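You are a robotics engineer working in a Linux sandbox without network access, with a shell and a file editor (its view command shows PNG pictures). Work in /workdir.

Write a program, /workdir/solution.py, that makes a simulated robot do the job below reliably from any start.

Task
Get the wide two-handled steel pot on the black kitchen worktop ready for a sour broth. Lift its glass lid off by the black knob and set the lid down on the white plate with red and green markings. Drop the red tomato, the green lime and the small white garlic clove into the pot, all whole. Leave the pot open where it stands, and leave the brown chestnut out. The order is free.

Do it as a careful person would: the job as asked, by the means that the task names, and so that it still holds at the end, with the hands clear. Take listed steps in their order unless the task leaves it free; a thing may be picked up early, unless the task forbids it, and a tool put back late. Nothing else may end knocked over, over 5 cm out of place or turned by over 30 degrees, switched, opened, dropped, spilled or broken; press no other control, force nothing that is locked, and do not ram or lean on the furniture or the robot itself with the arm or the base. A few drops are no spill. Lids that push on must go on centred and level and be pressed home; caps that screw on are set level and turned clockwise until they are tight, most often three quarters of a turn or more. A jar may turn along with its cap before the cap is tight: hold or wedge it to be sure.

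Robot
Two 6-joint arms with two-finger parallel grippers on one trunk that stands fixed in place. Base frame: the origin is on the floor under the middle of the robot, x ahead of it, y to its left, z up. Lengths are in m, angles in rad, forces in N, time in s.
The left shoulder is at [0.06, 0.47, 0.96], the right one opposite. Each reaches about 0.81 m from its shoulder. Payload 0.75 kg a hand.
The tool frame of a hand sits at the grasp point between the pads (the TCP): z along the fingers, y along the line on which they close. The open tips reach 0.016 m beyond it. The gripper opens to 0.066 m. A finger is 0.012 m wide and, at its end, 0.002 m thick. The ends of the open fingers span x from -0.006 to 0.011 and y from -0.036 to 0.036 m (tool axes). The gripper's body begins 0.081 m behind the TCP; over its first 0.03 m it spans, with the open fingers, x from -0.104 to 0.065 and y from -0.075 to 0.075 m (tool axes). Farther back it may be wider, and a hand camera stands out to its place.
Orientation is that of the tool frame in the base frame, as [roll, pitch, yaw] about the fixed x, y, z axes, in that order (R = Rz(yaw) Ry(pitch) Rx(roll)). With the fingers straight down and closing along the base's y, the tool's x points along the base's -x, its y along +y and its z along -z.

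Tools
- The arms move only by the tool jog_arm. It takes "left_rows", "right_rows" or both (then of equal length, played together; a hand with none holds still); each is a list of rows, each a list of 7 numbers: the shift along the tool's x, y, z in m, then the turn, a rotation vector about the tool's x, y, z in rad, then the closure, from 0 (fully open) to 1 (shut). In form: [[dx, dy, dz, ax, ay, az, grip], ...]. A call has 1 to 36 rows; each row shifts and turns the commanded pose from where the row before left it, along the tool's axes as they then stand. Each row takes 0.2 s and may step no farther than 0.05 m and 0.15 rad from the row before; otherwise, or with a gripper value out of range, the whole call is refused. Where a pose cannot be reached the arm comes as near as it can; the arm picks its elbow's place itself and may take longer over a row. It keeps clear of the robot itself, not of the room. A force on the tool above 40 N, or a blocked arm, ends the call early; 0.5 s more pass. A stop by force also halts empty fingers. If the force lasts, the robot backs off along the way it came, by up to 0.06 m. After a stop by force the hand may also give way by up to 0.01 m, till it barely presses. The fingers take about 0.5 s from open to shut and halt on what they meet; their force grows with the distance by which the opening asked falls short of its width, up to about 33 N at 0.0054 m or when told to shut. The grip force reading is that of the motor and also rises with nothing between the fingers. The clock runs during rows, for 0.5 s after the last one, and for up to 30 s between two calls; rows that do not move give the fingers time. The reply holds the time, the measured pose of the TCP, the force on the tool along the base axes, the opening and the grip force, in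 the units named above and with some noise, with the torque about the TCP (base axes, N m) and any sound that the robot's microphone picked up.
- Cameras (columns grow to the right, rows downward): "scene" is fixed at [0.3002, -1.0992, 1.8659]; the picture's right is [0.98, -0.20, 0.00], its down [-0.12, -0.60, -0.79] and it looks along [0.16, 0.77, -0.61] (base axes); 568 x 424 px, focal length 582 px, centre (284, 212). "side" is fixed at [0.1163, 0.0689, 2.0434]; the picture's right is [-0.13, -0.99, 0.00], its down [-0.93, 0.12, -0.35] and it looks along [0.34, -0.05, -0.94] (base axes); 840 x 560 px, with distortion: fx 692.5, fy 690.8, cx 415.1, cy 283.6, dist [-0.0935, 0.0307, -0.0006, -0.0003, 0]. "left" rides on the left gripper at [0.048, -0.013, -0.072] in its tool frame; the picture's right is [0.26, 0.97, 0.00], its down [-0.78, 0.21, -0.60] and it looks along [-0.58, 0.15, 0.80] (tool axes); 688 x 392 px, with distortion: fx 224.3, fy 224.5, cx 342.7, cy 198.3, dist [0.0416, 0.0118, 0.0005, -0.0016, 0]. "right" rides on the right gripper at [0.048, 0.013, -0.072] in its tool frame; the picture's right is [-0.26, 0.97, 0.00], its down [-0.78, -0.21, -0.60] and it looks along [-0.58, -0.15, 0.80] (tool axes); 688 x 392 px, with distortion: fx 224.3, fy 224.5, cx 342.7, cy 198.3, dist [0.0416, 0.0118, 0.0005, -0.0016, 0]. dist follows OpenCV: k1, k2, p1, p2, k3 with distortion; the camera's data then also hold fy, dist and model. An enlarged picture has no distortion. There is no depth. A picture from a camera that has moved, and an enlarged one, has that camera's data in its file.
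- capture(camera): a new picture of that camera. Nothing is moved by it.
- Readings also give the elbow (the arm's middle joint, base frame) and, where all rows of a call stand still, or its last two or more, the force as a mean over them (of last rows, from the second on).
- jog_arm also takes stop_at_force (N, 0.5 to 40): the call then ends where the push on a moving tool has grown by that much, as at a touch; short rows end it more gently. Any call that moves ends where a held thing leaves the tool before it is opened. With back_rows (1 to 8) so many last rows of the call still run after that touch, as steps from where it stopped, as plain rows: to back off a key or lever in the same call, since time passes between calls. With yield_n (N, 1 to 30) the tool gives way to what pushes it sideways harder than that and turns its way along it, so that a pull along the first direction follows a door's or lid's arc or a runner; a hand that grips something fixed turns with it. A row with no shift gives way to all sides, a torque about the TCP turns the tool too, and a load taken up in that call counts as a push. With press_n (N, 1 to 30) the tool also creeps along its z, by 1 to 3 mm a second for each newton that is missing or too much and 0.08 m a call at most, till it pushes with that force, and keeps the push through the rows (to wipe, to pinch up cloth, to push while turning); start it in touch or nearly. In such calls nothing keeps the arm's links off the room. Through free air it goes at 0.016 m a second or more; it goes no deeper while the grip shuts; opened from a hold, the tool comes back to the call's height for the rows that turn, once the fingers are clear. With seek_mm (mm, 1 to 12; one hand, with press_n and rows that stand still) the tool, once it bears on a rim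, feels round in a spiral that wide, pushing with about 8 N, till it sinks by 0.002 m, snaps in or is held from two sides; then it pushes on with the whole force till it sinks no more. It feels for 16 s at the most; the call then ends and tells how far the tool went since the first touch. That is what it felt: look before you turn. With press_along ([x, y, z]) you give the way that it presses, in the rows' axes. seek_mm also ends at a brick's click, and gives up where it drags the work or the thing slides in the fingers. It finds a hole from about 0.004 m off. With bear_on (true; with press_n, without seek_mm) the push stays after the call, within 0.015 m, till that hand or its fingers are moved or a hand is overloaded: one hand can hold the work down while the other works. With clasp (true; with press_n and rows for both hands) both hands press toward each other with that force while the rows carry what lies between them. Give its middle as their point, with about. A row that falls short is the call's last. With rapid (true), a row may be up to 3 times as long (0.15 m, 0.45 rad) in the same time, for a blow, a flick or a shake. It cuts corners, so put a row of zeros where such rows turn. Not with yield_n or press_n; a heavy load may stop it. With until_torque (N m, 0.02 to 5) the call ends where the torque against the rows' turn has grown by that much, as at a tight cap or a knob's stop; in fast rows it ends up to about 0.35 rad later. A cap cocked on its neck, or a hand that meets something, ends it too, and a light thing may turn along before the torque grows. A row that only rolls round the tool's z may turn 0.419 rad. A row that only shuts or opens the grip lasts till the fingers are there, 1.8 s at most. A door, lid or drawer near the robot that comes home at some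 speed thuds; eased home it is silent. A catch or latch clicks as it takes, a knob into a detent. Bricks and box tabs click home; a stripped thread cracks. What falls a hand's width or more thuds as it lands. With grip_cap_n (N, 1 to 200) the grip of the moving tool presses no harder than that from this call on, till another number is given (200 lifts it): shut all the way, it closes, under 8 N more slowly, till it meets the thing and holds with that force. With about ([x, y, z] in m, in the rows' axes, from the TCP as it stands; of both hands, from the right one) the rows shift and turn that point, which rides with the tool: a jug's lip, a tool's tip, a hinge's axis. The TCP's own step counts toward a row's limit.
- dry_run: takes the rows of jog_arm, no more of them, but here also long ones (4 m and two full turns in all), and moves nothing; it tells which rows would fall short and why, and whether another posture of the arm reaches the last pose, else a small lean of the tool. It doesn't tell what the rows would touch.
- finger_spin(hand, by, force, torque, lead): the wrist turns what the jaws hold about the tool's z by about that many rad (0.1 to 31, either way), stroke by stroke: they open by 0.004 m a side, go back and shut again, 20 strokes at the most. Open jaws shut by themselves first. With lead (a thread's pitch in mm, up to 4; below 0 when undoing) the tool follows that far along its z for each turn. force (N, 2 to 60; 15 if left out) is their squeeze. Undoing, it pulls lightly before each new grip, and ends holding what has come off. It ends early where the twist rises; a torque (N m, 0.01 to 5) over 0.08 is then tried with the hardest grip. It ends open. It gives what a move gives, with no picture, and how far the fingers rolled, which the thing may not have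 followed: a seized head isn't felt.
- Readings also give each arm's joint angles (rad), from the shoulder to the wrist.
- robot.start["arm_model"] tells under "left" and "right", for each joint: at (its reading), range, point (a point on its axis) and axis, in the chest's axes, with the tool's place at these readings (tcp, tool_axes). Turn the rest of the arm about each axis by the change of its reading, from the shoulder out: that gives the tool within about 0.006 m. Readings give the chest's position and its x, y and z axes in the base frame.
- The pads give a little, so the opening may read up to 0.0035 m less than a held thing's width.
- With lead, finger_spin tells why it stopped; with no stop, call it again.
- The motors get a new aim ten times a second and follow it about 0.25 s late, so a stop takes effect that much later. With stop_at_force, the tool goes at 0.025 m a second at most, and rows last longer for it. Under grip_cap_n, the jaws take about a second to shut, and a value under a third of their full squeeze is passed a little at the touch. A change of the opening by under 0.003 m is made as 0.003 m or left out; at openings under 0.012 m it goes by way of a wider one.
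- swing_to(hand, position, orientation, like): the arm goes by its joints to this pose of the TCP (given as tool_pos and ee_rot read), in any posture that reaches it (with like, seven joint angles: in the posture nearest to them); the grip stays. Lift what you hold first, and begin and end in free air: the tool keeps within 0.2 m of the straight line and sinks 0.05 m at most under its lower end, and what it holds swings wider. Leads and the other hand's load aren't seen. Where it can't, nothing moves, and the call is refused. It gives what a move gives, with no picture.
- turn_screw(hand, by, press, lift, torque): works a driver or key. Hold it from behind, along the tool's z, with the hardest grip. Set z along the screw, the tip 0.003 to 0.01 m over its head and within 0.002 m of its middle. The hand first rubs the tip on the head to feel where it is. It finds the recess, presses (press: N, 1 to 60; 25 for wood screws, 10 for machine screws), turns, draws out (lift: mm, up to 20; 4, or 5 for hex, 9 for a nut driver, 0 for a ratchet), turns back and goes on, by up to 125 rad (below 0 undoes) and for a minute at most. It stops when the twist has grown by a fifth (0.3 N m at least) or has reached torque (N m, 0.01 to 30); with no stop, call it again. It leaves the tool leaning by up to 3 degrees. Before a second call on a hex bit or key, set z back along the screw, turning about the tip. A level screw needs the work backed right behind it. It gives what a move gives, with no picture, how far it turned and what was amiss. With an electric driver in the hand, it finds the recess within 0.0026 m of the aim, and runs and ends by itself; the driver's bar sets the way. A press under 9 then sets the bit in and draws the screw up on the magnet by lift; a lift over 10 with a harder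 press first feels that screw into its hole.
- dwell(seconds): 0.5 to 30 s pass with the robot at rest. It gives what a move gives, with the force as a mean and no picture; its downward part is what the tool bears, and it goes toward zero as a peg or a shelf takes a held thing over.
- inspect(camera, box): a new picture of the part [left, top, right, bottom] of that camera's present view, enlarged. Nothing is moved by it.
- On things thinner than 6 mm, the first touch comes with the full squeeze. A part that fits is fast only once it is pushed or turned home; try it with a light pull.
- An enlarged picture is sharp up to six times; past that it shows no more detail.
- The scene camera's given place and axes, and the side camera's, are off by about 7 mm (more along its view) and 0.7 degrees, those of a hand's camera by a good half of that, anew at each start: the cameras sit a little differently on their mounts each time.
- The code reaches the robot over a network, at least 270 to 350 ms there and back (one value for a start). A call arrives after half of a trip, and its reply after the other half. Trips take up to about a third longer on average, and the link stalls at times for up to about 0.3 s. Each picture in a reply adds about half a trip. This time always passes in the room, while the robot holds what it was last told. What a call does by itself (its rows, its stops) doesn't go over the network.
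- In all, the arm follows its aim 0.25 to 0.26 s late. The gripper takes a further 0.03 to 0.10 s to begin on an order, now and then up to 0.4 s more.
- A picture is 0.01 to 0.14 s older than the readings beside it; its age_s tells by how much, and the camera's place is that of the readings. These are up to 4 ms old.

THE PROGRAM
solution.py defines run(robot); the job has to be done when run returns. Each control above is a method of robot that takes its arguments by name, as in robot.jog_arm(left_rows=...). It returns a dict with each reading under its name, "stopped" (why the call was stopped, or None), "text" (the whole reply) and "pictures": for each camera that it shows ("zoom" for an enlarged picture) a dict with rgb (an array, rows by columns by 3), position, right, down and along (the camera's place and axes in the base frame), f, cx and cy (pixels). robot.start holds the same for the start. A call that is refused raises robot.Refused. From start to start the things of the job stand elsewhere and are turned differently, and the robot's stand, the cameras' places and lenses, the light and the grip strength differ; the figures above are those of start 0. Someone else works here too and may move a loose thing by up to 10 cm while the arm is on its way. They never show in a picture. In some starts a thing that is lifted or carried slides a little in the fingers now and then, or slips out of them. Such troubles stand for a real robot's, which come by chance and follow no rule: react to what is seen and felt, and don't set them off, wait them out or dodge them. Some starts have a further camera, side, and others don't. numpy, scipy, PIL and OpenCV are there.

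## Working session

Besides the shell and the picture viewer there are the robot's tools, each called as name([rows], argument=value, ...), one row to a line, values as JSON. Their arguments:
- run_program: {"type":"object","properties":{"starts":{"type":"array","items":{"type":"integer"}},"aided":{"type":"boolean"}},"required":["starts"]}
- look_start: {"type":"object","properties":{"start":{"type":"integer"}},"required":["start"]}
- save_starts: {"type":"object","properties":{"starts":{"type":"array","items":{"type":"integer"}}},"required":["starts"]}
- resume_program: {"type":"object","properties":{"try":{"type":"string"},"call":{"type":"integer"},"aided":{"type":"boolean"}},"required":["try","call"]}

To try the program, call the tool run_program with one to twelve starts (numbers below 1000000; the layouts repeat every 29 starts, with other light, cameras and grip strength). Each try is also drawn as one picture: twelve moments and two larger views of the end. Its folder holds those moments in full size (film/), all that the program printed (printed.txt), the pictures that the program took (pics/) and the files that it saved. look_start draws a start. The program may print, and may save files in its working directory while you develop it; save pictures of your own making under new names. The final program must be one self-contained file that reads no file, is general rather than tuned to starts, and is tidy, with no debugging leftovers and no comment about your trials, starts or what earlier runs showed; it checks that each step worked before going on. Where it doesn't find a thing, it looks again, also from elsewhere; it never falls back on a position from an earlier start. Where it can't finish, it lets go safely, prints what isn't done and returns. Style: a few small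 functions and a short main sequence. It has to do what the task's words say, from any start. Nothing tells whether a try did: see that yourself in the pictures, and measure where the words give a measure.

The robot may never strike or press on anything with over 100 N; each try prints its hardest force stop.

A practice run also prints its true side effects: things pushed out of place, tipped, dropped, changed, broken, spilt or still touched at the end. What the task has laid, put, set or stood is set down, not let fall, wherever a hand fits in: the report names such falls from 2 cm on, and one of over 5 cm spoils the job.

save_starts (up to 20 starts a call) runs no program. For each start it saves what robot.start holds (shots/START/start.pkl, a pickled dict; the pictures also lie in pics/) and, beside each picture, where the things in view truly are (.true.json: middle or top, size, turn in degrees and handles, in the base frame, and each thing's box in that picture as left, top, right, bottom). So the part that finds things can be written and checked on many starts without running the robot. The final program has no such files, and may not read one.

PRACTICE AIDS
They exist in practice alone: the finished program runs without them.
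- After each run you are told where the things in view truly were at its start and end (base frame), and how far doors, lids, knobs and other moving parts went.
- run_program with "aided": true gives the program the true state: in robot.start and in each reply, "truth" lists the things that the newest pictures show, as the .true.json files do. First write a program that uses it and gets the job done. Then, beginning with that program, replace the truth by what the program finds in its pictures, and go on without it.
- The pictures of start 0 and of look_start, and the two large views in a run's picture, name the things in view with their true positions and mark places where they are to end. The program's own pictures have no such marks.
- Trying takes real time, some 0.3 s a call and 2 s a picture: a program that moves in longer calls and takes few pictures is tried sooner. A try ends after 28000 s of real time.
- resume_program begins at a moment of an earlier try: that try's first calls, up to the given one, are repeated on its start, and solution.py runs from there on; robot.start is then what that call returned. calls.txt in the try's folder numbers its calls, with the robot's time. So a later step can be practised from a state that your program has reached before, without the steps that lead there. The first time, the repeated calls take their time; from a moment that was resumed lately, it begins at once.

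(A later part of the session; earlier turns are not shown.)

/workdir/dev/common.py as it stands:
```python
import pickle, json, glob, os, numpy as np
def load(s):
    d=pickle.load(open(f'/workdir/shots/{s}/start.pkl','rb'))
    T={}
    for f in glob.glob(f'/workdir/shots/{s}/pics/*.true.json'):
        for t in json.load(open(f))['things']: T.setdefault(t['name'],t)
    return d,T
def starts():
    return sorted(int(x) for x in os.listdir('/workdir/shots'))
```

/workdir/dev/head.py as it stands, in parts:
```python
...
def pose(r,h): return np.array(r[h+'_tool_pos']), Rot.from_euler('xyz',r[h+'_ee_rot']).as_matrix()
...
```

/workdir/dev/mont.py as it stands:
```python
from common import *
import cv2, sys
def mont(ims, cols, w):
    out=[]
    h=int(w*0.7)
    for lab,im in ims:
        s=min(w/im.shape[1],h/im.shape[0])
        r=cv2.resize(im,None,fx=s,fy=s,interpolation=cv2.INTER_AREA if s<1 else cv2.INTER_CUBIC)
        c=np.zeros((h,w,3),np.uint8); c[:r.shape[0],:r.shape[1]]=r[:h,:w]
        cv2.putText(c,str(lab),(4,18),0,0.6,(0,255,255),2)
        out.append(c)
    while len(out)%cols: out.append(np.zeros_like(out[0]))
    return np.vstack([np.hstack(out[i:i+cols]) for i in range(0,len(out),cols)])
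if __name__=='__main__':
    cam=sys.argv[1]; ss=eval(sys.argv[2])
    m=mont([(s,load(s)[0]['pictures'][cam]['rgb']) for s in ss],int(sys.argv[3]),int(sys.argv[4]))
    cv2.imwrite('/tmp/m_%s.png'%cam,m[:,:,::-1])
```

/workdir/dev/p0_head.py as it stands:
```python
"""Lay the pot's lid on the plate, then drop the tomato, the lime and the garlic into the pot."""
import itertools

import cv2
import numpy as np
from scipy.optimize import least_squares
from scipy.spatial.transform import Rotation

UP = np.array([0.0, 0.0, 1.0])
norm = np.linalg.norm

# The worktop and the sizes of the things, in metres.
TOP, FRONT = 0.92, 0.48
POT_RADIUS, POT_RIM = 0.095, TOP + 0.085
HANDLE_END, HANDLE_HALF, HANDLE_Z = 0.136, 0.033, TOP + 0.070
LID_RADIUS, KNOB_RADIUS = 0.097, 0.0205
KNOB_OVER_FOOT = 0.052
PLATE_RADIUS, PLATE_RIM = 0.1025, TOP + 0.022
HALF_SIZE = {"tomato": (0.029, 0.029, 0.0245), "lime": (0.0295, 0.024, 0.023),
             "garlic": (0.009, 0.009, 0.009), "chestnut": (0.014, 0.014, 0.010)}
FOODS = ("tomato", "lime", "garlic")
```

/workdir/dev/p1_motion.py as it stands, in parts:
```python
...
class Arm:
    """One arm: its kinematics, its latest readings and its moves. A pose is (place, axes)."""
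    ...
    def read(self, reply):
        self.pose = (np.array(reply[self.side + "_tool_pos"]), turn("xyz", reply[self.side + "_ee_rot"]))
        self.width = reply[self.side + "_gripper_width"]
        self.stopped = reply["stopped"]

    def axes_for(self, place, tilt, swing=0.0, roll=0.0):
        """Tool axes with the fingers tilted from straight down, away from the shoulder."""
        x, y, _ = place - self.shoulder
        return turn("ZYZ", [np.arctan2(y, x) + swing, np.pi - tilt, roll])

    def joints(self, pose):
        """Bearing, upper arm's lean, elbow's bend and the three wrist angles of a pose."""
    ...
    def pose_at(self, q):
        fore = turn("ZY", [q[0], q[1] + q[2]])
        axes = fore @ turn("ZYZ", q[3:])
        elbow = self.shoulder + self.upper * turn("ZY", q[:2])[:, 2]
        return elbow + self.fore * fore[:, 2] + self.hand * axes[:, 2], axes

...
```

```bash
cd /workdir; grep -v "stops so far: ., the hardest at 40 N]$" runs/005_start18/printed.txt | grep -v "^{" | cut -c1-330 | head -40; echo; grep -v "^{" runs/005_start0/printed.txt | cut -c1-300| head -24
cat > dev/runs.py <<'E'
import pickle, cv2, numpy as np, glob
from mont import mont
def log(run): return pickle.load(open(f'/workdir/runs/{run}/log.pkl','rb'))
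def pic(run,e,cam=None):
    cam=cam or list(e['pictures'])[0]
    c=dict(e['pictures'][cam]); c['rgb']=cv2.imread(f'/workdir/runs/{run}/pics/%03d_{cam}.png'%(e['n']+1 if e['n'] else 0))[:,:,::-1].copy(); return c
E
cd dev; python3 -c "
from runs import *
r='005_start0'
L=[e for e in log(r) if e['tag']]
print([(e['n'],e['tag']) for e in L])
sel=[e for e in L if e['tag'][2] in (0.14,0.1,0.03,0,'shut','drop','look','low')]
cv2.imwrite('/tmp/a.png',mont([(e['tag'],pic(r,e)['rgb']) for e in sel],4,460)[:,:,::-1])
"
```

```text
  err [ 1.1  0.1 -1.6]
  err [ 0.4  1.  -0.4]
  err [-0.3 -0.1 -0.4]
  err [ 2.  -0.9 -6.3]
  width 0.0388
  width 0.0388 [0.5965 0.0376 1.0677] {'name': 'steel pot lid', 'centre': [0.608, 0.032, 1.052], 'size': [0.194, 0.194, 0.058], 'yaw': 96.0, 'tilt': 1, 'foot_top_z': [1.022, 1.082]}
   [call 28 stopped: stopped in row 3 (right hand): the force on the tool passed its limit at 40 N (the readings are from after the stop); the commanded pose is now the measured one]
   [call 28 says: stops so far: 1, the hardest at 40 N | stopped in row 3 (right hand): the force on the tool passed its limit at 40 N (the readings are from after the stop); the commanded pose is now the measured one]
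   [call 29 stopped: stopped in row 3 (right hand): the force on the tool passed its limit at 40 N (the readings are from after the stop); the commanded pose is now the measured one]
   [call 29 says: stops so far: 2, the hardest at 40 N | stopped in row 3 (right hand): the force on the tool passed its limit at 40 N (the readings are from after the stop); the commanded pose is now the measured one]
  width 0.0387 [0.6045 0.0172 1.0537] [ 0.71687209  1.02668396  0.41769645  0.07711825  0.66719966 -0.10205878] {'name': 'steel pot lid', 'centre': [0.616, 0.012, 1.036], 'size': [0.194, 0.194, 0.058], 'yaw': 98.0, 'tilt': 0, 'foot_top_z': [1.007, 1.066]}
  width 0.0388 [ 0.619  -0.2799  1.0084] [ 0.15713995  0.55043626  1.44909994  1.39585094  0.53459728 -1.65773195] {'name': 'steel pot lid', 'centre': [0.634, -0.282, 1.003], 'size': [0.194, 0.194, 0.058], 'yaw': 97.0, 'tilt': 20, 'foot_top_z': [0.93, 1.076]}
   [call 38 stopped: stopped in row 4 (right hand): the force on the tool changed by as much as was asked; the commanded pose now lies on the row's line, as far along as the tool got]
   [call 38 says: stops so far: 2, the hardest at 40 N | stopped in row 4 (right hand): the force on the tool changed by as much as was asked; the commanded pose now lies on the row's line, as far along as the tool got]
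  width 0.0388 [ 0.6206 -0.2784  1.0134] {'name': 'steel pot lid', 'centre': [0.636, -0.281, 1.007], 'size': [0.194, 0.194, 0.058], 'yaw': 98.0, 'tilt': 21, 'foot_top_z': [0.931, 1.083]}
garlic left 0.03224195904272177
  err [ 1.3 -0.4  0.6]
  err [ 1.1 -1.3  0.5]
  err [ 0.1  0.6 -0.6]
  err [ 2.5 -1.   1.2]
  width 0.0166
  width 0.0163
  width 0.0163 [0.5893 0.0542 1.0017]
lime left 0.35283980417421396
  err [-1.1  1.3  0.6]
  err [ 0.  -0.9 -0.1]
  err [ 0.9  0.1 -1.9]
  err [ 1.2 -0.6 -0.4]
  width 0.0445
  width 0.0445
  width 0.0445 [0.5901 0.0539 1.0026]
tomato left 0.03224195904272176
  err [ 0.6  0.5 -0.5]
  err [-0.2  0.5 -0.7]
  err [ 0.4 -0.8  0.1]
  err [ 1.2  1.5 -2.4]
  width 0.0499
  width 0.0499
  width 0.0499 [0.5963 0.0466 1.0145]

  err [-0.5 -0.9 -2.4]
  err [ 1.   0.9 -0.8]
  err [ 0.6  1.  -0.3]
  err [ 1.  -0.2  1. ]
  width 0.0425
  width 0.0425 [ 0.5864 -0.1472  1.07  ] {'name': 'steel pot lid', 'centre': [0.582, -0.143, 1.047], 'size': [0.194, 0.194, 0.058], 'yaw': -90.0, 'tilt': 1, 'foot_top_z': [1.016, 1.078]}
  width 0.0425 [ 0.5895 -0.3578  1.0856] [ 0.06979738  0.31646607  1.42259296  0.70060989  0.62184125 -0.89373084] {'name': 'steel pot lid', 'centre': [0.587, -0.361, 1.06], 'size': [0.194, 0.194, 0.058], 'yaw': -91.0, 'tilt': 1, 'foot_top_z': [1.029, 1.091]}
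  width 0.0425 [ 0.5903 -0.3576  1.0048] [ 0.0674659   0.3976989   1.59266074  1.02617405  0.46367845 -1.2675845 ] {'name': 'steel pot lid', 'centre': [0.588, -0.362, 0.976], 'size': [0.194, 0.194, 0.058], 'yaw': -91.0, 'tilt': 1, 'foot_top_z': [0.945, 1.007]}
   [call 43 stopped: stopped in row 7 (right hand): the force on the tool changed by as much as was asked; the commanded pose now lies on the row's line, as far along as the tool got]
   [call 43 says: stopped in row 7 (right hand): the force on the tool changed by as much as was asked; the commanded pose now lies on the row's line, as far along as the tool got]
  width 0.0425 [ 0.5905 -0.3578  0.9941] {'name': 'steel pot lid', 'centre': [0.587, -0.363, 0.966], 'size': [0.194, 0.194, 0.058], 'yaw': -92.0, 'tilt': 2, 'foot_top_z': [0.933, 0.998]}
garlic left 0.03224195904272177
  err [-0.7  0.5 -2.5]
  err [-0.1 -0.4 -1.3]
  err [-1.1 -0.4 -2.2]
  err [1.5 0.6 0.6]
  width 0.0163
  width 0.0163
  width 0.0163 [ 0.5454 -0.1014  1.0241]
lime left 0.6814608314536604
  err [ 0.5 -0.8  2.2]
  err [-0.2  0.3  0.5]
  err [ 0.8 -0.3  0.4]
  err [-1.8  0.1 -4.7]
[(8, ('right', 'lid', 0.14)), (13, ('right', 'lid', 0.07)), (18, ('right', 'lid', 0.03)), (23, ('right', 'lid', 0)), (26, ('right', 'lid', 'shut')), (28, ('right', 'lid', 'lifted')), (40, ('right', 'lid', 'low')), (52, ('left', 'garlic', 0.1)), (58, ('left', 'garlic', 0.1)), (63, ('left', 'garlic', 0.06)), (68, ('left', 'garlic', 0.03)), (73, ('left', 'garlic', 0)), (76, ('left', 'garlic', 'shut')), (78, ('left', 'garlic', 'lifted')), (84, ('left', 'garlic', 'drop')), (87, ('left', 'garlic', 'dropped')), (91, ('left', 'lime', 0.1)), (97, ('left', 'lime', 0.1)), (100, ('left', 'lime', 0.06)), (103, ('left', 'lime', 0.03)), (108, ('left', 'lime', 0)), (111, ('left', 'lime',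 'shut')), (113, ('left', 'lime', 'lifted')), (117, ('left', 'lime', 'drop')), (120, ('left', 'lime', 'dropped')), (124, ('left', 'tomato', 0.1)), (128, ('left', 'tomato', 0.1)), (133, ('left', 'tomato', 0.06)), (138, ('left', 'tomato', 0.03)), (143, ('left', 'tomato', 0)), (146, ('left', 'tomato', 'shut')), (148, ('left', 'tomato', 'lifted')), (152, ('left', 'tomato', 'drop')), (155, ('left', 'tomato', 'dropped')), (160, ('right', 'pot', 'look'))][ WARN:0@0.063] global loadsave.cpp:275 findDecoder imread_('/workdir/runs/005_start0/pics/019_right.png'): can't open/read file: check file path/integrity
Traceback (most recent call last):
  File "<string>", line 7, in <module>
    cv2.imwrite('/tmp/a.png',mont([(e['tag'],pic(r,e)['rgb']) for e in sel],4,460)[:,:,::-1])
                                             ~~~^^^^^
  File "/workdir/dev/runs.py", line 6, in pic
    c=dict(e['pictures'][cam]); c['rgb']=cv2.imread(f'/workdir/runs/{run}/pics/%03d_{cam}.png'%(e['n']+1 if e['n'] else 0))[:,:,::-1].copy(); return c
                                         ~~~~~~~~~~~~~~~~~~~~~~~~~~~~~~~~~~~~~~~~~~~~~~~~~~~~~~~~~~~~~~~~~~~~~~~~~~~~~~~~~~^^^^^^^^^^
TypeError: 'NoneType' object is not subscriptable
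```

View /tmp/a.png

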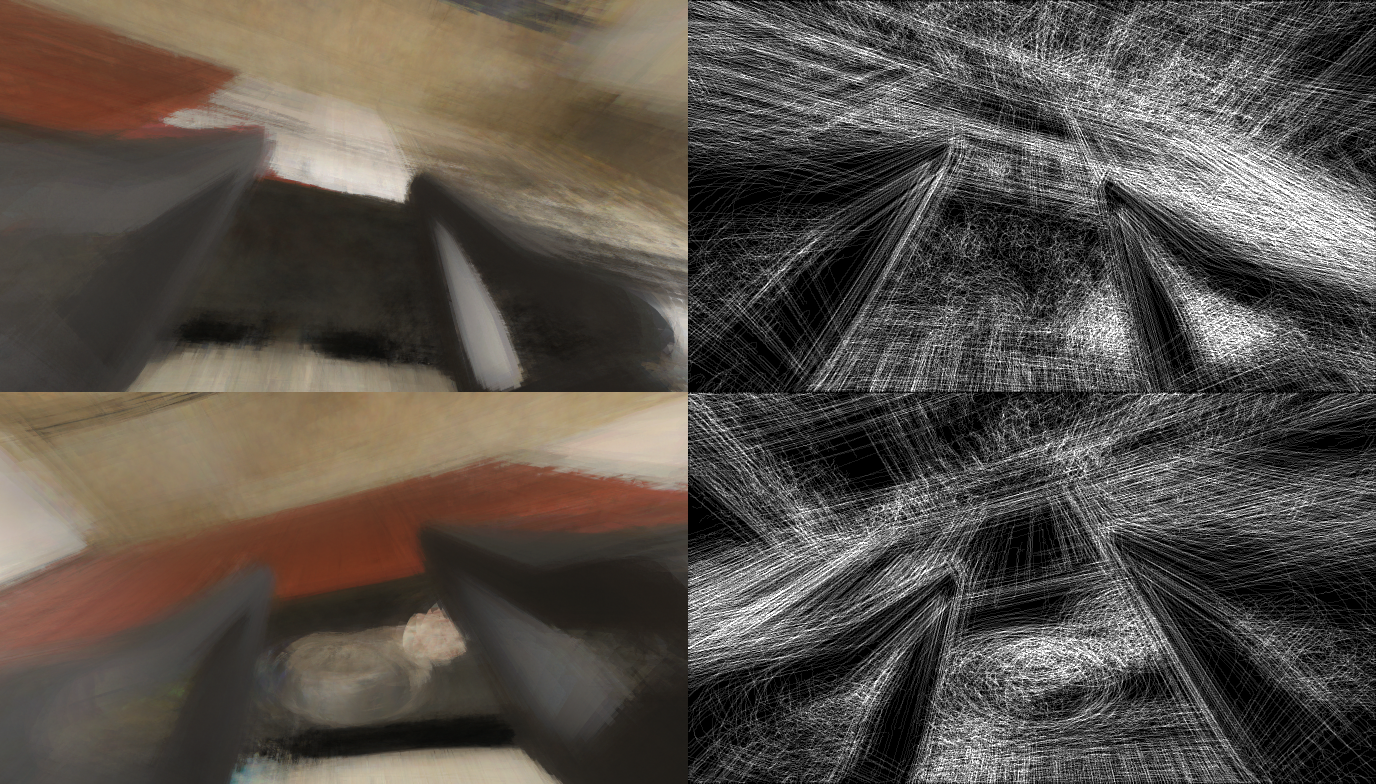

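```bash
cd /workdir/dev; ls ../runs/005_start0/pics/*.png | wc -l;  ls ../runs/005_start0/pics/*.png | xargs -n1 basename | tr '\n' ' '; python3 -c "
from runs import *
for r,a,b,h in (('005_start18',3,34,'right'),('005_start0',97,108,'left')):
  for e in log(r)[a:b]:
    if e['call']=='jog_arm': print(e['n'],e['time_s'],e[h+'_tool_pos'],e[h+'_contact_force'],e[h+'_joint angles'],e[h+'_gripper_width'],e[h+'_finger_force'])
    else: print(e['n'],e['call'])
"
```

```text
61
000_left.png 000_right.png 000_scene.png 000_side.png 002_side.png 009_right.png 015_right.png 021_right.png 027_right.png 031_right.png 033_right.png 034_side.png 041_side.png 047_right.png 048_scene.png 049_side.png 051_side.png 057_side.png 058_scene.png 059_side.png 061_left.png 062_side.png 068_left.png 074_left.png 080_left.png 086_left.png 090_left.png 092_left.png 093_side.png 100_left.png 101_side.png 104_left.png 106_side.png 109_left.png 110_side.png 116_left.png 120_left.png 123_left.png 129_left.png 132_left.png 135_left.png 136_side.png 140_left.png 141_side.png 143_left.png 146_side.png 148_left.png 149_side.png 153_left.png 158_left.png 164_left.png 169_left.png 173_left.png 175_left.png 176_side.png 180_left.png 181_side.png 183_left.png 185_side.png 186_scene.png 188_right.png 3 8.3 [0.4994, -0.0574, 1.0745] [2.2, 1.6, 7.6] [0.756, 0.253, 0.0, 1.564, -0.04, 0.213, 0.031] 0.066 0.0
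4 9.3 [0.4987, -0.0549, 1.0685] [-4.3, -1.9, 4.7] [0.757, 0.262, 0.0, 1.569, 0.012, 0.199, -0.014] 0.066 0.1
5 10.4 [0.4996, -0.0541, 1.0684] [-15.1, -12.9, -4.2] [0.756, 0.265, 0.0, 1.566, 0.031, 0.199, -0.031] 0.066 0.0
6 11.4 [0.5013, -0.0553, 1.0699] [-12.3, -11.6, -6.0] [0.756, 0.265, 0.0, 1.562, -0.014, 0.202, 0.01] 0.066 0.1
7 12.5 [0.5012, -0.0549, 1.0704] [-6.7, -5.4, -2.4] [0.756, 0.265, 0.0, 1.56, -0.005, 0.204, 0.009] 0.066 0.0
8 capture
9 15.2 [0.5504, -0.0083, 1.0656] [-16.9, -17.7, -5.3] [0.754, 0.503, 0.0, 1.21, 0.005, 0.307, -0.01] 0.066 0.0
10 16.3 [0.5522, -0.0064, 1.0621] [-16.0, -15.8, -4.5] [0.756, 0.515, 0.0, 1.199, 0.007, 0.311, -0.007] 0.066 0.0
11 17.3 [0.5522, -0.0062, 1.0621] [-2.4, -2.0, 3.1] [0.756, 0.515, 0.0, 1.197, 0.009, 0.311, -0.007] 0.066 0.0
12 18.3 [0.5515, -0.006, 1.0611] [-1.1, -3.0, 0.8] [0.759, 0.515, 0.0, 1.197, -0.037, 0.314, 0.04] 0.066 0.0
13 capture
14 20.5 [0.5779, 0.0209, 1.0551] [-22.4, -19.8, -7.4] [0.759, 0.679, 0.0, 0.934, -0.003, 0.417, 0.003] 0.066 0.1
15 21.5 [0.5799, 0.0203, 1.0551] [-17.3, -15.1, -1.9] [0.756, 0.682, 0.0, 0.93, 0.007, 0.414, -0.009] 0.066 0.1
16 capture
17 23.4 [0.6027, 0.0418, 1.0515] [-27.3, -26.1, -7.4] [0.756, 0.869, 0.0, 0.599, 0.007, 0.553, -0.01] 0.066 0.2
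18 24.5 [0.603, 0.0421, 1.0465] [14.3, 12.5, 7.6] [0.756, 0.876, 0.0, 0.6, 0.007, 0.552, -0.009] 0.066 0.0
19 25.5 [0.6035, 0.0414, 1.0447] [-10.2, -9.0, -5.2] [0.756, 0.876, 0.0, 0.604, -0.002, 0.555, -0.002] 0.066 0.0
20 26.5 [0.604, 0.0401, 1.0447] [-1.8, -3.2, -4.2] [0.756, 0.876, 0.0, 0.602, -0.019, 0.56, 0.017] 0.066 0.2
21 capture
22 28.9 [0.6001, 0.0447, 1.0449] [25.7, 26.2, 6.8] [0.763, 0.874, 0.0, 0.607, -0.003, 0.55, 0.005] 0.0388 21.9
23 30.5 [0.6, 0.0444, 1.0449] [0.5, 2.8, -0.2] [0.761, 0.873, 0.0, 0.609, -0.003, 0.552, 0.007] 0.0388 21.5
24 capture
25 32.8 [0.5965, 0.0376, 1.0677] [-7.8, -7.5, -12.4] [0.759, 0.867, 0.0, 0.524, -0.003, 0.674, 0.007] 0.0388 21.6
26 capture
27 capture
28 35.4 [0.6008, 0.0262, 1.0676] [-11.0, -10.6, -5.7] [0.737, 0.843, 0.0, 0.56, 0.031, 0.675, -0.04] 0.0388 22.2
29 37.1 [0.6045, 0.0172, 1.0537] [-0.1, 0.4, -0.7] [0.717, 0.833, 0.0, 0.611, 0.077, 0.67, -0.103] 0.0387 22.3
30 capture
31 44.3 [0.6193, -0.2761, 0.9923] [20.4, 4.2, -5.9] [0.157, 0.389, 0.0, 1.644, 1.428, 0.555, -1.688] 0.0388 22.7
32 45.5 [0.6186, -0.2832, 1.0006] [8.9, 1.0, -9.6] [0.15, 0.365, 0.0, 1.646, 1.379, 0.545, -1.641] 0.0388 22.5
33 46.5 [0.6198, -0.2829, 1.0058] [9.8, 0.0, -7.5] [0.152, 0.36, 0.0, 1.646, 1.396, 0.538, -1.665] 0.0388 22.2
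97 capture
98 127.4 [0.5217, 0.192, 1.0118] [6.8, -1.6, 6.3] [0.354, 0.492, 0.0, 1.131, 0.543, 1.347, -1.374] 0.0659 0.1
99 128.6 [0.5221, 0.191, 0.9944] [-7.5, 2.9, 1.6] [0.354, 0.524, 0.0, 1.133, 0.546, 1.349, -1.375] 0.0659 0.0
100 capture
101 130.6 [0.522, 0.1758, 0.9706] [4.6, -0.8, 6.4] [0.382, 0.557, 0.0, 1.161, 0.555, 1.283, -1.384] 0.0659 0.0
102 131.6 [0.5219, 0.1746, 0.9688] [4.2, -1.3, 6.0] [0.384, 0.559, 0.0, 1.162, 0.555, 1.278, -1.386] 0.0659 0.1
103 capture
104 133.5 [0.5194, 0.158, 0.943] [4.7, -1.3, 5.8] [0.417, 0.597, 0.0, 1.182, 0.559, 1.216, -1.388] 0.0659 0.1
105 134.6 [0.5193, 0.1586, 0.939] [7.1, -2.1, 3.9] [0.417, 0.597, 0.0, 1.194, 0.559, 1.204, -1.388] 0.0659 0.1
106 135.8 [0.5181, 0.1578, 0.9384] [-7.9, 2.3, -2.1] [0.415, 0.597, 0.0, 1.199, 0.567, 1.204, -1.4] 0.0659 0.0
107 136.9 [0.5182, 0.1591, 0.9383] [-7.4, 2.4, -3.0] [0.414, 0.597, 0.0, 1.199, 0.567, 1.208, -1.398] 0.0659 0.1
```

```bash
cd /workdir; cat > dev/job_id.py <<'E'


import pickle
def run(robot):
    out=[]
    for side,sg in (('right',-1),('left',1)):
        a=Arm(robot,side); cmd=a.pose
        def go(pose,tag,step=0.03):
            nonlocal cmd
            path,rows=a.path([cmd,pose],step),[]
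            for (p,A),(q,B) in zip(path,path[1:]):
                rows.append([*(A.T@(q-p)).tolist(),*Rotation.from_matrix(A.T@B).as_rotvec().tolist(),0])
            r=robot.jog_arm(**{side+'_rows':rows}); a.read(r); cmd=pose
            if r['stopped']: print(tag,r['stopped']); cmd=a.pose
            out.append(dict(side=side,tag=tag,t=r['time_s'],qc=a.joints(pose),q=a.joints(a.pose),qr=r[side+'_joint angles'],F=r[side+'_contact_force'],M=r[side+'_wrist_torque'],pc=pose[0],p=a.pose[0]))
        for k,(place,tilt) in enumerate((([0.55,0.25*sg,1.1],0.55),([0.58,0.05*sg,1.13],0.95))):
            place=np.array(place); pose=(place,a.axes_for(place,tilt)); go(pose,'go'); q0=a.joints(pose)
            for d in list(range(0,5))+list(range(3,-5,-1))+list(range(-3,4)):
                go(a.pose_at(q0+0.008*d*np.array([1,1,-1,2,2,2])),'tri%d'%k)
            for i in range(3): go(cmd,'rest')
        place=a.shoulder+[0.24,0,0.2]; go((place,a.axes_for(place,0.1)),'home')
    pickle.dump(out,open('id.pkl','wb'))
E
cd dev; cat p0_head.py p1_motion.py job_id.py > ../solution.py
```

```text
(no output)
```

run_program(starts=[18,5], aided=true)

```text
start 18: the program ran to its end; ended at 118 s after 98 calls; force stops 0; side effects: none; picture: runs/006_start18/film.png
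truly, at the start (base frame, m): steel pot lid middle [0.602, 0.041, 1.028], turned 96.0 degrees; breakfast plate middle [0.619, -0.28, 0.931], turned -154.0 degrees; tomato middle [0.525, 0.217, 0.944], turned 145.0 degrees; steel pot middle [0.602, 0.041, 0.962], turned -174.0 degrees; lime middle [0.62, 0.271, 0.943], turned 157.0 degrees; garlic clove middle [0.608, 0.372, 0.931], turned -28.0 degrees; dishwasher start button middle [0.509, 0.177, 0.806], slid to -0.0 (shut 0.0, open 0.002)
truly, at the end (base frame, m): steel pot lid middle [0.602, 0.041, 1.028], turned 96.0 degrees; breakfast plate middle [0.619, -0.28, 0.931], turned -154.0 degrees; tomato middle [0.525, 0.217, 0.944], turned 145.0 degrees; steel pot middle [0.602, 0.041, 0.962], turned -174.0 degrees; lime middle [0.62, 0.271, 0.943], turned 157.0 degrees; garlic clove middle [0.608, 0.372, 0.931], turned -28.0 degrees; dishwasher program dial middle [0.5, 0.459, 0.812], turned to 0.0 degrees (shut 0.0, open 240.0)
truly, parts that move: dishwasher start button slides from 0 (shut) to 2 (open) mm: -0 at the start, -0 to -0 on the way, -0 at the end; kitchen top drawer slides from 0 (shut) to 410 (open) mm: 0 at the start, 0 to 0 on the way, 0 at the end; kettle switch turns from 0 (shut) to 14 (open) degrees: 0 at the start, 0 to 0 on the way, 0 at the end; dishwasher program dial turns from 0 (shut) to 240 (open) degrees: 0 at the start, 0 to 0 on the way, 0 at the end

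start 5: the program ran to its end; ended at 118 s after 98 calls; force stops 0; side effects: none; picture: runs/006_start5/film.png
truly, at the start (base frame, m): steel pot lid middle [0.613, -0.092, 1.028], turned 82.0 degrees; breakfast plate middle [0.59, -0.345, 0.931], turned -90.0 degrees; tomato middle [0.546, 0.13, 0.944], turned 3.0 degrees; steel pot middle [0.613, -0.092, 0.962], turned 172.0 degrees; lime middle [0.642, 0.113, 0.943], turned 106.0 degrees; garlic clove middle [0.577, 0.244, 0.931], turned -108.0 degrees; dishwasher program dial middle [0.5, 0.459, 0.812], turned to 0.0 degrees (shut 0.0, open 240.0); dishwasher power button middle [0.509, 0.522, 0.806], slid to -0.0 (shut 0.0, open 0.002)
truly, at the end (base frame, m): steel pot lid middle [0.613, -0.092, 1.028], turned 82.0 degrees; breakfast plate middle [0.59, -0.345, 0.931], turned -90.0 degrees; tomato middle [0.546, 0.13, 0.944], turned 3.0 degrees; steel pot middle [0.613, -0.092, 0.962], turned 172.0 degrees; lime middle [0.642, 0.113, 0.943], turned 106.0 degrees; garlic clove middle [0.577, 0.244, 0.931], turned -108.0 degrees; dishwasher program dial middle [0.5, 0.459, 0.812], turned to 0.0 degrees (shut 0.0, open 240.0); dishwasher power button middle [0.509, 0.522, 0.806], slid to -0.0 (shut 0.0, open 0.002)
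truly, parts that move: dishwasher program dial turns from 0 (shut) to 240 (open) degrees: 0 at the start, 0 to 0 on the way, 0 at the end; dishwasher power button slides from 0 (shut) to 2 (open) mm: -0 at the start, -0 to -0 on the way, -0 at the end; kitchen top drawer slides from 0 (shut) to 410 (open) mm: 0 at the start, 0 to 0 on the way, 0 at the end; dishwasher start button slides from 0 (shut) to 2 (open) mm: -0 at the start, -0 to -0 on the way, -0 at the end; kettle switch turns from 0 (shut) to 14 (open) degrees: 0 at the start, 0 to 0 on the way, 0 at the end
```

```bash
cd /workdir/dev; python3 -c "
import pickle,numpy as np
np.set_printoptions(linewidth=200,suppress=True)
D=pickle.load(open('../runs/006_start18/id.pkl','rb'))
for e in D[:49]:
    if e['tag']=='go': q0=e['qc']
    print(e['tag'],'%5.0f'%(1000*(e['qc']-q0)[0]),np.round(1000*(e['q']-q0)).astype(int),'err',np.round(1000*(e['q']-e['qc'])).astype(int),np.round(1000*(e['p']-e['pc']),1),e['F'])
D=pickle.load(open('../runs/006_start5/id.pkl','rb'))
for e in D[49:73]:
    if e['tag']=='go': q0=e['qc']
    print(e['tag'],'%5.0f'%(1000*(e['qc']-q0)[0]),np.round(1000*(e['q']-q0)).astype(int),'err',np.round(1000*(e['q']-e['qc'])).astype(int),np.round(1000*(e['p']-e['pc']),1),e['F'])
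"
```

```text
go     0 [ 2 -4 14 -8  4  5] err [ 2 -4 14 -8  4  5] [-2.9 -1.5 -3.7] [-17.7, -8.9, -7.7]
tri0     0 [  4  -2  11 -10   3   7] err [  4  -2  11 -10   3   7] [-2.1 -0.8 -3.6] [-18.1, -8.3, -6.7]
tri0     8 [11  2  7  5  7 17] err [  3  -6  15 -11  -9   1] [-1.  -1.  -2.2] [-16.3, -7.2, -9.9]
tri0    16 [17 15 -9 21 30 28] err [  1  -1   7 -11  -2  -4] [-0.1 -1.7 -2.1] [-18.2, -9.6, -11.9]
tri0    24 [ 26  22 -16  32  48  49] err [  2  -2   8 -16   0   1] [-0.5 -2.3 -1.9] [-18.5, -9.8, -11.3]
tri0    32 [ 31  27 -21  56  57  60] err [-1 -5 11 -8 -7 -4] [ 0.  -2.2 -0.9] [-15.1, -8.1, -8.0]
tri0    24 [ 31  29 -24  38  59  58] err [  7   5   0 -10  11  10] [-2.   1.  -3.5] [-11.4, -4.8, -5.0]
tri0    16 [ 21  28 -23  26  45  35] err [ 5 12 -7 -6 13  3] [-0.6  1.7 -4.7] [5.5, 2.3, 5.1]
tri0     8 [ 12  27 -17  16  25  20] err [ 4 19 -9  0  9  4] [ 1.2  2.9 -7.4] [13.2, 7.1, 8.6]
tri0     0 [  4  27 -11  -1   8   1] err [  4  27 -11  -1   8   1] [  2.5   3.4 -10.8] [16.2, 8.7, 8.6]
tri0    -8 [ -4  27   1 -14  -9 -10] err [ 4 35 -7  2  7  6] [  3.2   3.9 -17.2] [20.2, 10.3, 9.2]
tri0   -16 [-11  21  13 -37 -30 -28] err [ 5 37 -3 -5  2  4] [  3.9   3.8 -18.9] [22.4, 10.8, 9.1]
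tri0   -24 [-18  16  17 -51 -36 -39] err [ 6 40 -7 -3 12  9] [  3.2   4.2 -19.9] [12.8, 6.2, 2.1]
tri0   -32 [-30   4  25 -60 -54 -62] err [ 2 36 -7  4 10  2] [  3.6   3.  -17.6] [19.6, 7.2, 6.3]
tri0   -24 [-26   4  25 -54 -50 -58] err [ -2  28   1  -6  -2 -10] [  4.7  -0.5 -15.4] [9.2, 3.0, -0.9]
tri0   -16 [-17   2  27 -40 -37 -35] err [-1 18 11 -8 -5 -3] [  2.4  -0.9 -13.7] [-5.7, -2.7, -7.1]
tri0    -8 [ -9   3  20 -23 -23 -24] err [-1 11 12 -7 -7 -8] [ 1.6 -0.9 -9.7] [-11.3, -5.7, -10.2]
tri0     0 [  1   4   7 -11  -1  -2] err [  1   4   7 -11  -1  -2] [ 0.4 -1.3 -4.5] [-17.6, -8.8, -11.1]
tri0     8 [ 8  3  4  5 11 16] err [  0  -5  12 -11  -5   0] [-0.5 -2.4 -1.9] [-19.0, -8.8, -11.3]
tri0    16 [15  8 -1 23 24 25] err [-1 -8 15 -9 -8 -7] [-0.6 -2.8 -1. ] [-14.1, -7.8, -7.9]
tri0    24 [ 25  19 -12  33  44  49] err [  1  -5  12 -15  -4   1] [-0.6 -2.7 -1.8] [-19.6, -9.5, -11.5]
rest    24 [ 25  20 -15  37  48  49] err [  1  -4   9 -11   0   1] [-1.  -1.9 -1.6] [-17.7, -8.8, -9.8]
rest    24 [ 25  21 -17  38  49  50] err [  1  -3   7 -10   1   2] [-0.9 -1.7 -1.4] [-15.8, -7.5, -9.1]
rest    24 [ 26  20 -16  37  46  50] err [  2  -4   8 -11  -2   2] [-0.8 -1.6 -1.2] [-13.9, -7.2, -7.5]
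go     0 [  0 -11  31  -4   1   1] err [  0 -11  31  -4   1   1] [-2.4 -2.8 -6.9] [-22.4, -19.1, -10.0]
tri1     0 [ 0 -9 25 -4  4  1] err [ 0 -9 25 -4  4  1] [-2.1 -2.5 -6.2] [-21.1, -17.7, -8.5]
tri1     8 [12  2 14 -4  6 22] err [  4  -6  22 -20 -10   6] [-0.5 -0.8 -4.4] [-19.2, -16.4, -9.5]
tri1    16 [17 16 -5 20 30 26] err [  1   0  11 -12  -2  -6] [ 0.5 -1.2 -4.5] [-24.9, -21.7, -13.7]
tri1    24 [ 24  24 -17  34  46  47] err [  0   0   7 -14  -2  -1] [ 1.3 -1.7 -2.8] [-10.8, -9.4, -4.9]
tri1    32 [ 31  26 -17  57  57  59] err [-1 -6 15 -7 -7 -5] [ 0.6 -2.1 -1.7] [-14.5, -12.7, -7.4]
tri1    24 [ 29  29 -21  44  61  51] err [ 5  5  3 -4 13  3] [-2.7  1.4 -6.2] [-17.8, -14.5, -8.0]
tri1    16 [ 22  27 -10  21  36  37] err [  6  11   6 -11   4   5] [ -0.9   2.4 -11. ] [14.9, 13.8, 10.0]
tri1     8 [14 28 -9 12 20 16] err [ 6 20 -1 -4  4  0] [  0.    4.2 -13.2] [16.6, 13.5, 10.7]
tri1     0 [  7  27  -8 -11   8   9] err [  7  27  -8 -11   8   9] [  1.3   4.6 -15.9] [17.4, 15.0, 9.7]
tri1    -8 [ -5  26   2 -16  -8 -17] err [ 3 34 -6  0  8 -1] [  2.5   5.  -21.7] [22.2, 18.4, 10.5]
tri1   -16 [-12  26  18 -37 -29 -31] err [ 4 42  2 -5  3  1] [  3.9   5.5 -29.4] [12.8, 10.6, 1.9]
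tri1   -24 [-20  23  18 -46 -39 -47] err [ 4 47 -6  2  9  1] [  3.8   7.  -30.7] [22.8, 18.2, 6.8]
tri1   -32 [-24  16  24 -73 -53 -57] err [ 8 48 -8 -9 11  7] [  3.7   7.6 -30. ] [25.9, 22.1, 10.7]
tri1   -24 [-21  14  28 -66 -54 -47] err [  3  38   4 -18  -6   1] [  5.8   4.  -26.1] [18.3, 13.9, 4.4]
tri1   -16 [-13  15  24 -51 -29 -31] err [  3  31   8 -19   3   1] [  3.9   2.3 -25.1] [-6.7, -5.8, -10.0]
tri1    -8 [ -7  14  19 -33 -21 -12] err [  1  22  11 -17  -5   4] [  3.7   1.1 -18.6] [2.4, 0.8, -2.7]
tri1     0 [  2  14  12 -17  -3   0] err [  2  14  12 -17  -3   0] [  2.1   0.6 -14.3] [-17.0, -14.1, -12.0]
tri1     8 [10 14  6  3 14 18] err [  2   6  14 -13  -2   2] [ 0.9 -0.5 -9.9] [-20.9, -18.8, -12.3]
tri1    16 [17 13  2 22 25 26] err [  1  -3  18 -10  -7  -6] [ 0.2 -1.3 -5.2] [-24.2, -20.2, -14.8]
tri1    24 [ 26  27 -18  31  52  48] err [  2   3   6 -17   4   0] [ 0.7 -1.5 -5.2] [-25.1, -21.1, -14.0]
rest    24 [ 26  26 -16  30  49  48] err [  2   2   8 -18   1   0] [ 0.7 -1.3 -5.1] [-23.5, -20.3, -12.0]
rest    24 [ 26  27 -19  30  50  49] err [  2   3   5 -18   2   1] [ 0.7 -1.1 -4.9] [-21.2, -18.4, -10.7]
rest    24 [ 26  28 -20  30  51  49] err [  2   4   4 -18   3   1] [ 0.7 -1.  -4.8] [-19.3, -17.3, -10.2]
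home  -679 [-673 -968  865   -2  952    4] err [  6  12  -3  -2 -10   4] [ 4.7  1.1 -1.8] [12.4, 1.0, 10.1]
go     0 [ 6  4 -1  0 15  5] err [ 6  4 -1  0 15  5] [-0.3  3.7 -3. ] [-17.6, 8.3, -8.6]
tri0     0 [ 6  6 -3  0 12  7] err [ 6  6 -3  0 12  7] [ 0.5  3.  -2.9] [-17.3, 7.6, -7.8]
tri0     8 [ 4 10 -6 23 17  5] err [ -4   2   2   7   1 -11] [-0.4 -0.5 -1.8] [-14.3, 5.2, -6.7]
tri0    16 [ 14  19 -17  32  40  30] err [-2  3 -1  0  8 -2] [-1.1 -0.4 -2.1] [-18.8, 7.9, -10.4]
tri0    24 [ 22  21 -18  51  46  41] err [-2 -3  6  3 -2 -7] [-1.1 -0.2 -0.7] [-11.9, 5.2, -4.9]
tri0    32 [ 32  32 -32  64  70  65] err [0 0 0 0 6 1] [-1.1  0.2 -0.7] [-18.9, 8.4, -9.2]
tri0    24 [ 29  35 -36  48  62  60] err [  5  11 -12   0  14  12] [ 1.6  2.4 -2.2] [0.1, 1.4, 2.5]
tri0    16 [ 17  34 -36  40  53  34] err [  1  18 -20   8  21   2] [ 2.2  1.3 -4.1] [5.0, -0.9, 4.7]
tri0     8 [  8  32 -16  25  23  22] err [ 0 24 -8  9  7  6] [  3.6   0.3 -10.5] [15.8, -7.0, 8.6]
tri0     0 [ -3  34 -20  11  18  -2] err [ -3  34 -20  11  18  -2] [  4.1  -1.2 -12.1] [14.3, -6.6, 5.4]
tri0    -8 [ -8  32  -6  -4  -5 -13] err [  0  40 -14  12  11   3] [  5.9  -0.3 -17.1] [22.5, -8.3, 8.6]
tri0   -16 [-15  25   2 -21 -19 -29] err [  1  41 -14  11  13   3] [  6.    0.1 -17.9] [21.8, -10.1, 7.0]
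tri0   -24 [-24  14  14 -43 -38 -41] err [  0  38 -10   5  10   7] [  4.9  -1.3 -17.7] [21.6, -10.3, 8.6]
tri0   -32 [-31   6  21 -54 -51 -60] err [  1  38 -11  10  13   4] [  5.3  -0.2 -17.4] [19.8, -10.0, 8.2]
tri0   -24 [-29   4  24 -42 -48 -57] err [-5 28  0  6  0 -9] [  2.7  -3.2 -15.4] [4.5, -2.3, -2.8]
tri0   -16 [-20   4  21 -28 -32 -36] err [-4 20  5  4  0 -4] [  1.1  -2.4 -12.8] [-5.5, 2.6, -7.3]
tri0    -8 [-12   4  15 -12 -12 -26] err [ -4  12   7   4   4 -10] [-0.6 -1.6 -9.6] [-11.9, 5.6, -9.6]
tri0     0 [-4  4  8  3  0 -3] err [-4  4  8  3  0 -3] [-1.2 -1.5 -5. ] [-15.9, 5.8, -10.1]
tri0     8 [ 2  7 -3 21 17  6] err [ -6  -1   5   5   1 -10] [-1.8 -1.6 -1.4] [-18.0, 8.2, -9.7]
tri0    16 [ 11  15 -14  36  37  30] err [-5 -1  2  4  5 -2] [-1.9 -1.  -0.6] [-18.6, 6.6, -10.6]
tri0    24 [ 19  27 -28  51  58  40] err [-5  3 -4  3 10 -8] [-1.6 -1.6 -1.2] [-19.1, 8.4, -10.5]
rest    24 [ 19  28 -29  53  59  39] err [-5  4 -5  5 11 -9] [-1.3 -1.4 -1.2] [-17.5, 6.9, -9.3]
rest    24 [ 19  28 -30  53  59  39] err [-5  4 -6  5 11 -9] [-1.2 -1.3 -1. ] [-16.5, 7.5, -9.6]
rest    24 [ 19  29 -30  53  57  40] err [-5  5 -6  5  9 -8] [-0.7 -1.4 -0.9] [-14.5, 5.1, -8.2]
```

```bash
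cd /workdir/dev; cat > runs.py <<'E'
import pickle, cv2, numpy as np, glob, os
from mont import mont
def log(run):
    L=pickle.load(open(f'/workdir/runs/{run}/log.pkl','rb'))
    files=[f for f in sorted(glob.glob(f'/workdir/runs/{run}/pics/*.png')) if not os.path.basename(f).startswith('000')]
    caps=[e for e in L[1:] if e['pictures']]
    if len(files)!=len(caps): print('picture count differs',run,len(files),len(caps))
    for e,f in zip(caps,files): e['file']=f
    return L
def pic(run,e,cam=None):
    cam=cam or list(e['pictures'])[0]
    f=e['file'] if e['n'] else f'/workdir/runs/{run}/pics/000_{cam}.png'
    c=dict(e['pictures'][cam]); c['rgb']=cv2.imread(f)[:,:,::-1].copy(); return c
E
sed -i 's/h=int(w\*0.7)/h=int(w*max(im.shape[0]\/im.shape[1] for _,im in ims))/; s/(4,18),0,0.6,(0,255,255),2/(4,h-8),0,0.55,(0,255,255),2/' mont.py
python3 -c "
from runs import *
r='005_start0'
L=[e for e in log(r) if e['tag']]
sel=[e for e in L if e['n'] in (8,13,18,23,26,40,58,68,73,76,84,97,103,108,111,128,138,143,155,160)]
cv2.imwrite('/tmp/a.png',mont([(e['tag'],pic(r,e)['rgb']) for e in sel],4,460)[:,:,::-1])
"
```

```text
(no output)
```

View /tmp/a.png

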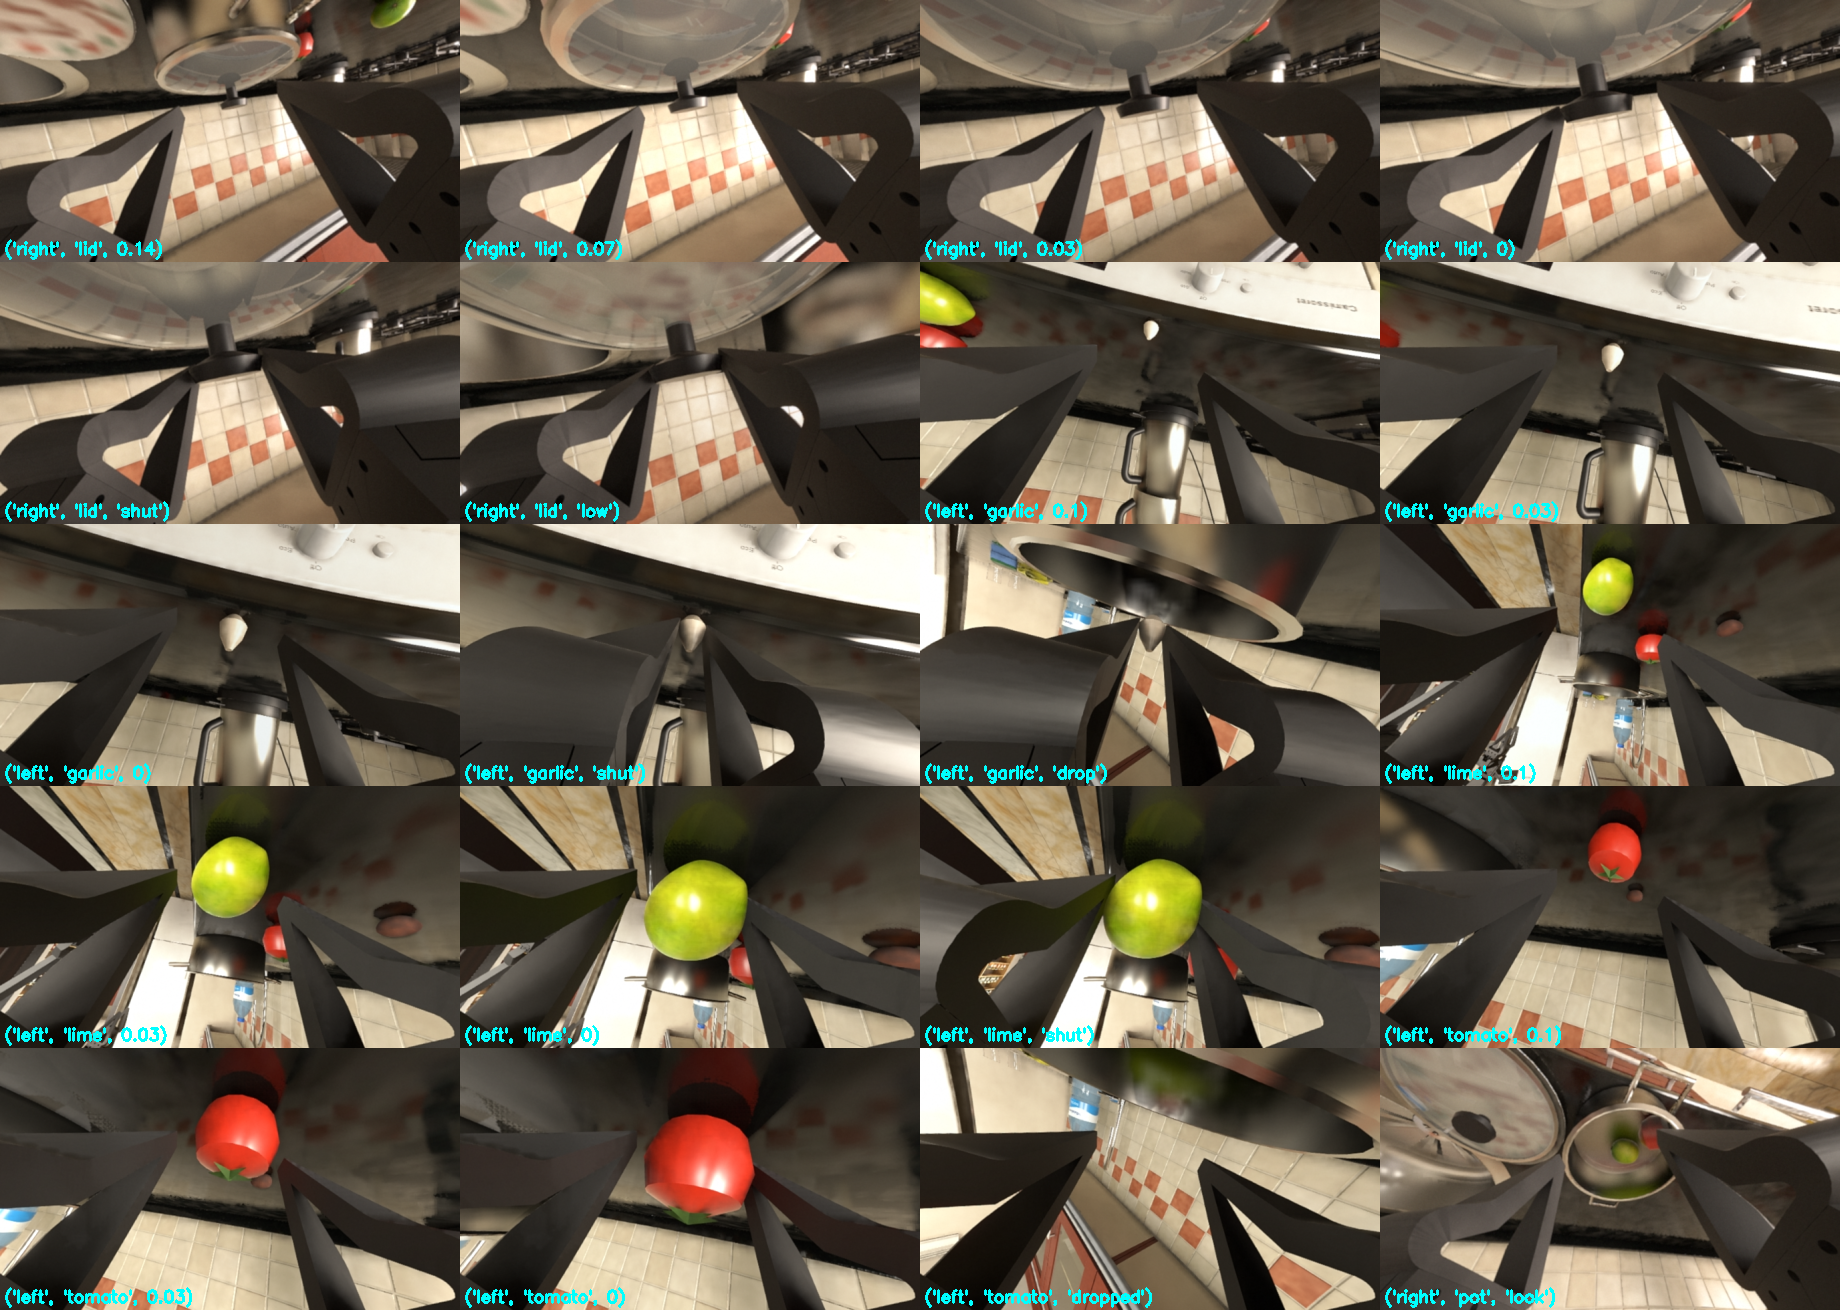

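```bash
cd /workdir/dev; cat > p2_view.py <<'E'


# ---------------------------------------------------------------- seeing

class View:
    """A picture with its camera; shift corrects the camera's given place."""

    def __init__(self, picture, shift=0.0):
        self.rgb = picture["rgb"].astype(np.float32)
        self.origin = np.array(picture["position"]) + shift
        self.axes = np.array([picture["right"], picture["down"], picture["along"]])
        self.focal = np.array([picture["f"], picture.get("fy", picture["f"])])
        self.centre = np.array([picture["cx"], picture["cy"]])
        self.dist = picture.get("dist", np.zeros(5))

    def pixels(self, points):
        x, y, z = np.moveaxis((points - self.origin) @ self.axes.T, -1, 0)
        x, y = np.clip([x, y] / np.maximum(z, 1e-3), -3, 3)
        (k1, k2, p1, p2, _), r2 = self.dist, x * x + y * y
        gain = 1 + k1 * r2 + k2 * r2 * r2 + 2 * (p1 * y + p2 * x)
        return np.stack([x * gain + p2 * r2, y * gain + p1 * r2], -1) * self.focal + self.centre
E
cat > t_shape.py <<'E'
from runs import *
exec(open('p0_head.py').read()+open('p2_view.py').read())
def flat(v,P,half=0.036,n=450):
    d=P-v.origin; d/=norm(d); a=np.cross(d,UP); a/=norm(a); b=np.cross(a,d)
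    u,w=np.meshgrid(np.linspace(-half,half,n),np.linspace(half,-half,n))
    px=v.pixels(P+u[...,None]*a+w[...,None]*b).astype('f4')
    im=cv2.remap(v.rgb,px[...,0],px[...,1],cv2.INTER_CUBIC).clip(0,255)
    im=(255*(im/255)**0.7).astype(np.uint8)
    for k in np.arange(-0.03,0.031,0.01):
        x=int((k+half)/2/half*n); im[x,::3]=(0,255,255); im[::3,x]=(0,255,255)
    print('elev',np.degrees(np.arcsin(-d[2])).round(1),'range',norm(P-v.origin).round(3))
    return im
out=[]
for r,ns in (('005_start0',[(23,0),(73,0),(143,0),(111,0)]),):
    L=log(r)
    for n,_ in ns:
        e=L[n]; v=View(pic(r,e)); h=e['tag'][0]
        P=np.array(L[n-1][h+'_tool_pos'])
        out.append(flat(v,P-[0,0,0.005],0.04))
r='005_start18'; L=log(r)
for e in L:
    if e['tag'] and e['tag'][2]==0:
        v=View(pic(r,e)); h=e['tag'][0]; P=np.array(L[e['n']-1][h+'_tool_pos']); out.append(flat(v,P-[0,0,0.005],0.04))
cv2.imwrite('/tmp/a.png',np.vstack([np.hstack(out[:4]),np.hstack(out[4:8])])[:,:,::-1])
# fingers
r='005_start0'; L=log(r); out=[]
for n in (155,8):
    e=L[n]; v=View(pic(r,e)); h=e['tag'][0]; p=np.array(L[n-1][h+'_tool_pos']); R=Rotation.from_euler('xyz',L[n-1][h+'_ee_rot']).as_matrix()
    im=cv2.resize((255*(v.rgb/255)**0.7).astype(np.uint8),None,fx=3,fy=3,interpolation=cv2.INTER_CUBIC)
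    for s in (1,-1):
        pts=np.array([[-0.023,0.033*s,-0.05],[-0.006,0.033*s,0.016],[0.006,0.033*s,0.016],[0.006,0.035*s,0.016],[0.023,0.055*s,-0.05]])
        px=v.pixels(p+pts@R.T)*3+1; cv2.polylines(im,[px.astype(np.int32)],False,(0,255,0),1)
    out.append(im[270:800,450:1650])
cv2.imwrite('/tmp/b.png',np.vstack(out)[:,:,::-1])
E
python3 t_shape.py
```

```text
elev 4.4 range 0.088
elev 27.4 range 0.09
elev 27.4 range 0.09
elev 27.8 range 0.09
elev -3.5 range 0.088
elev 26.5 range 0.088
elev 26.4 range 0.088
elev 27.1 range 0.088
```

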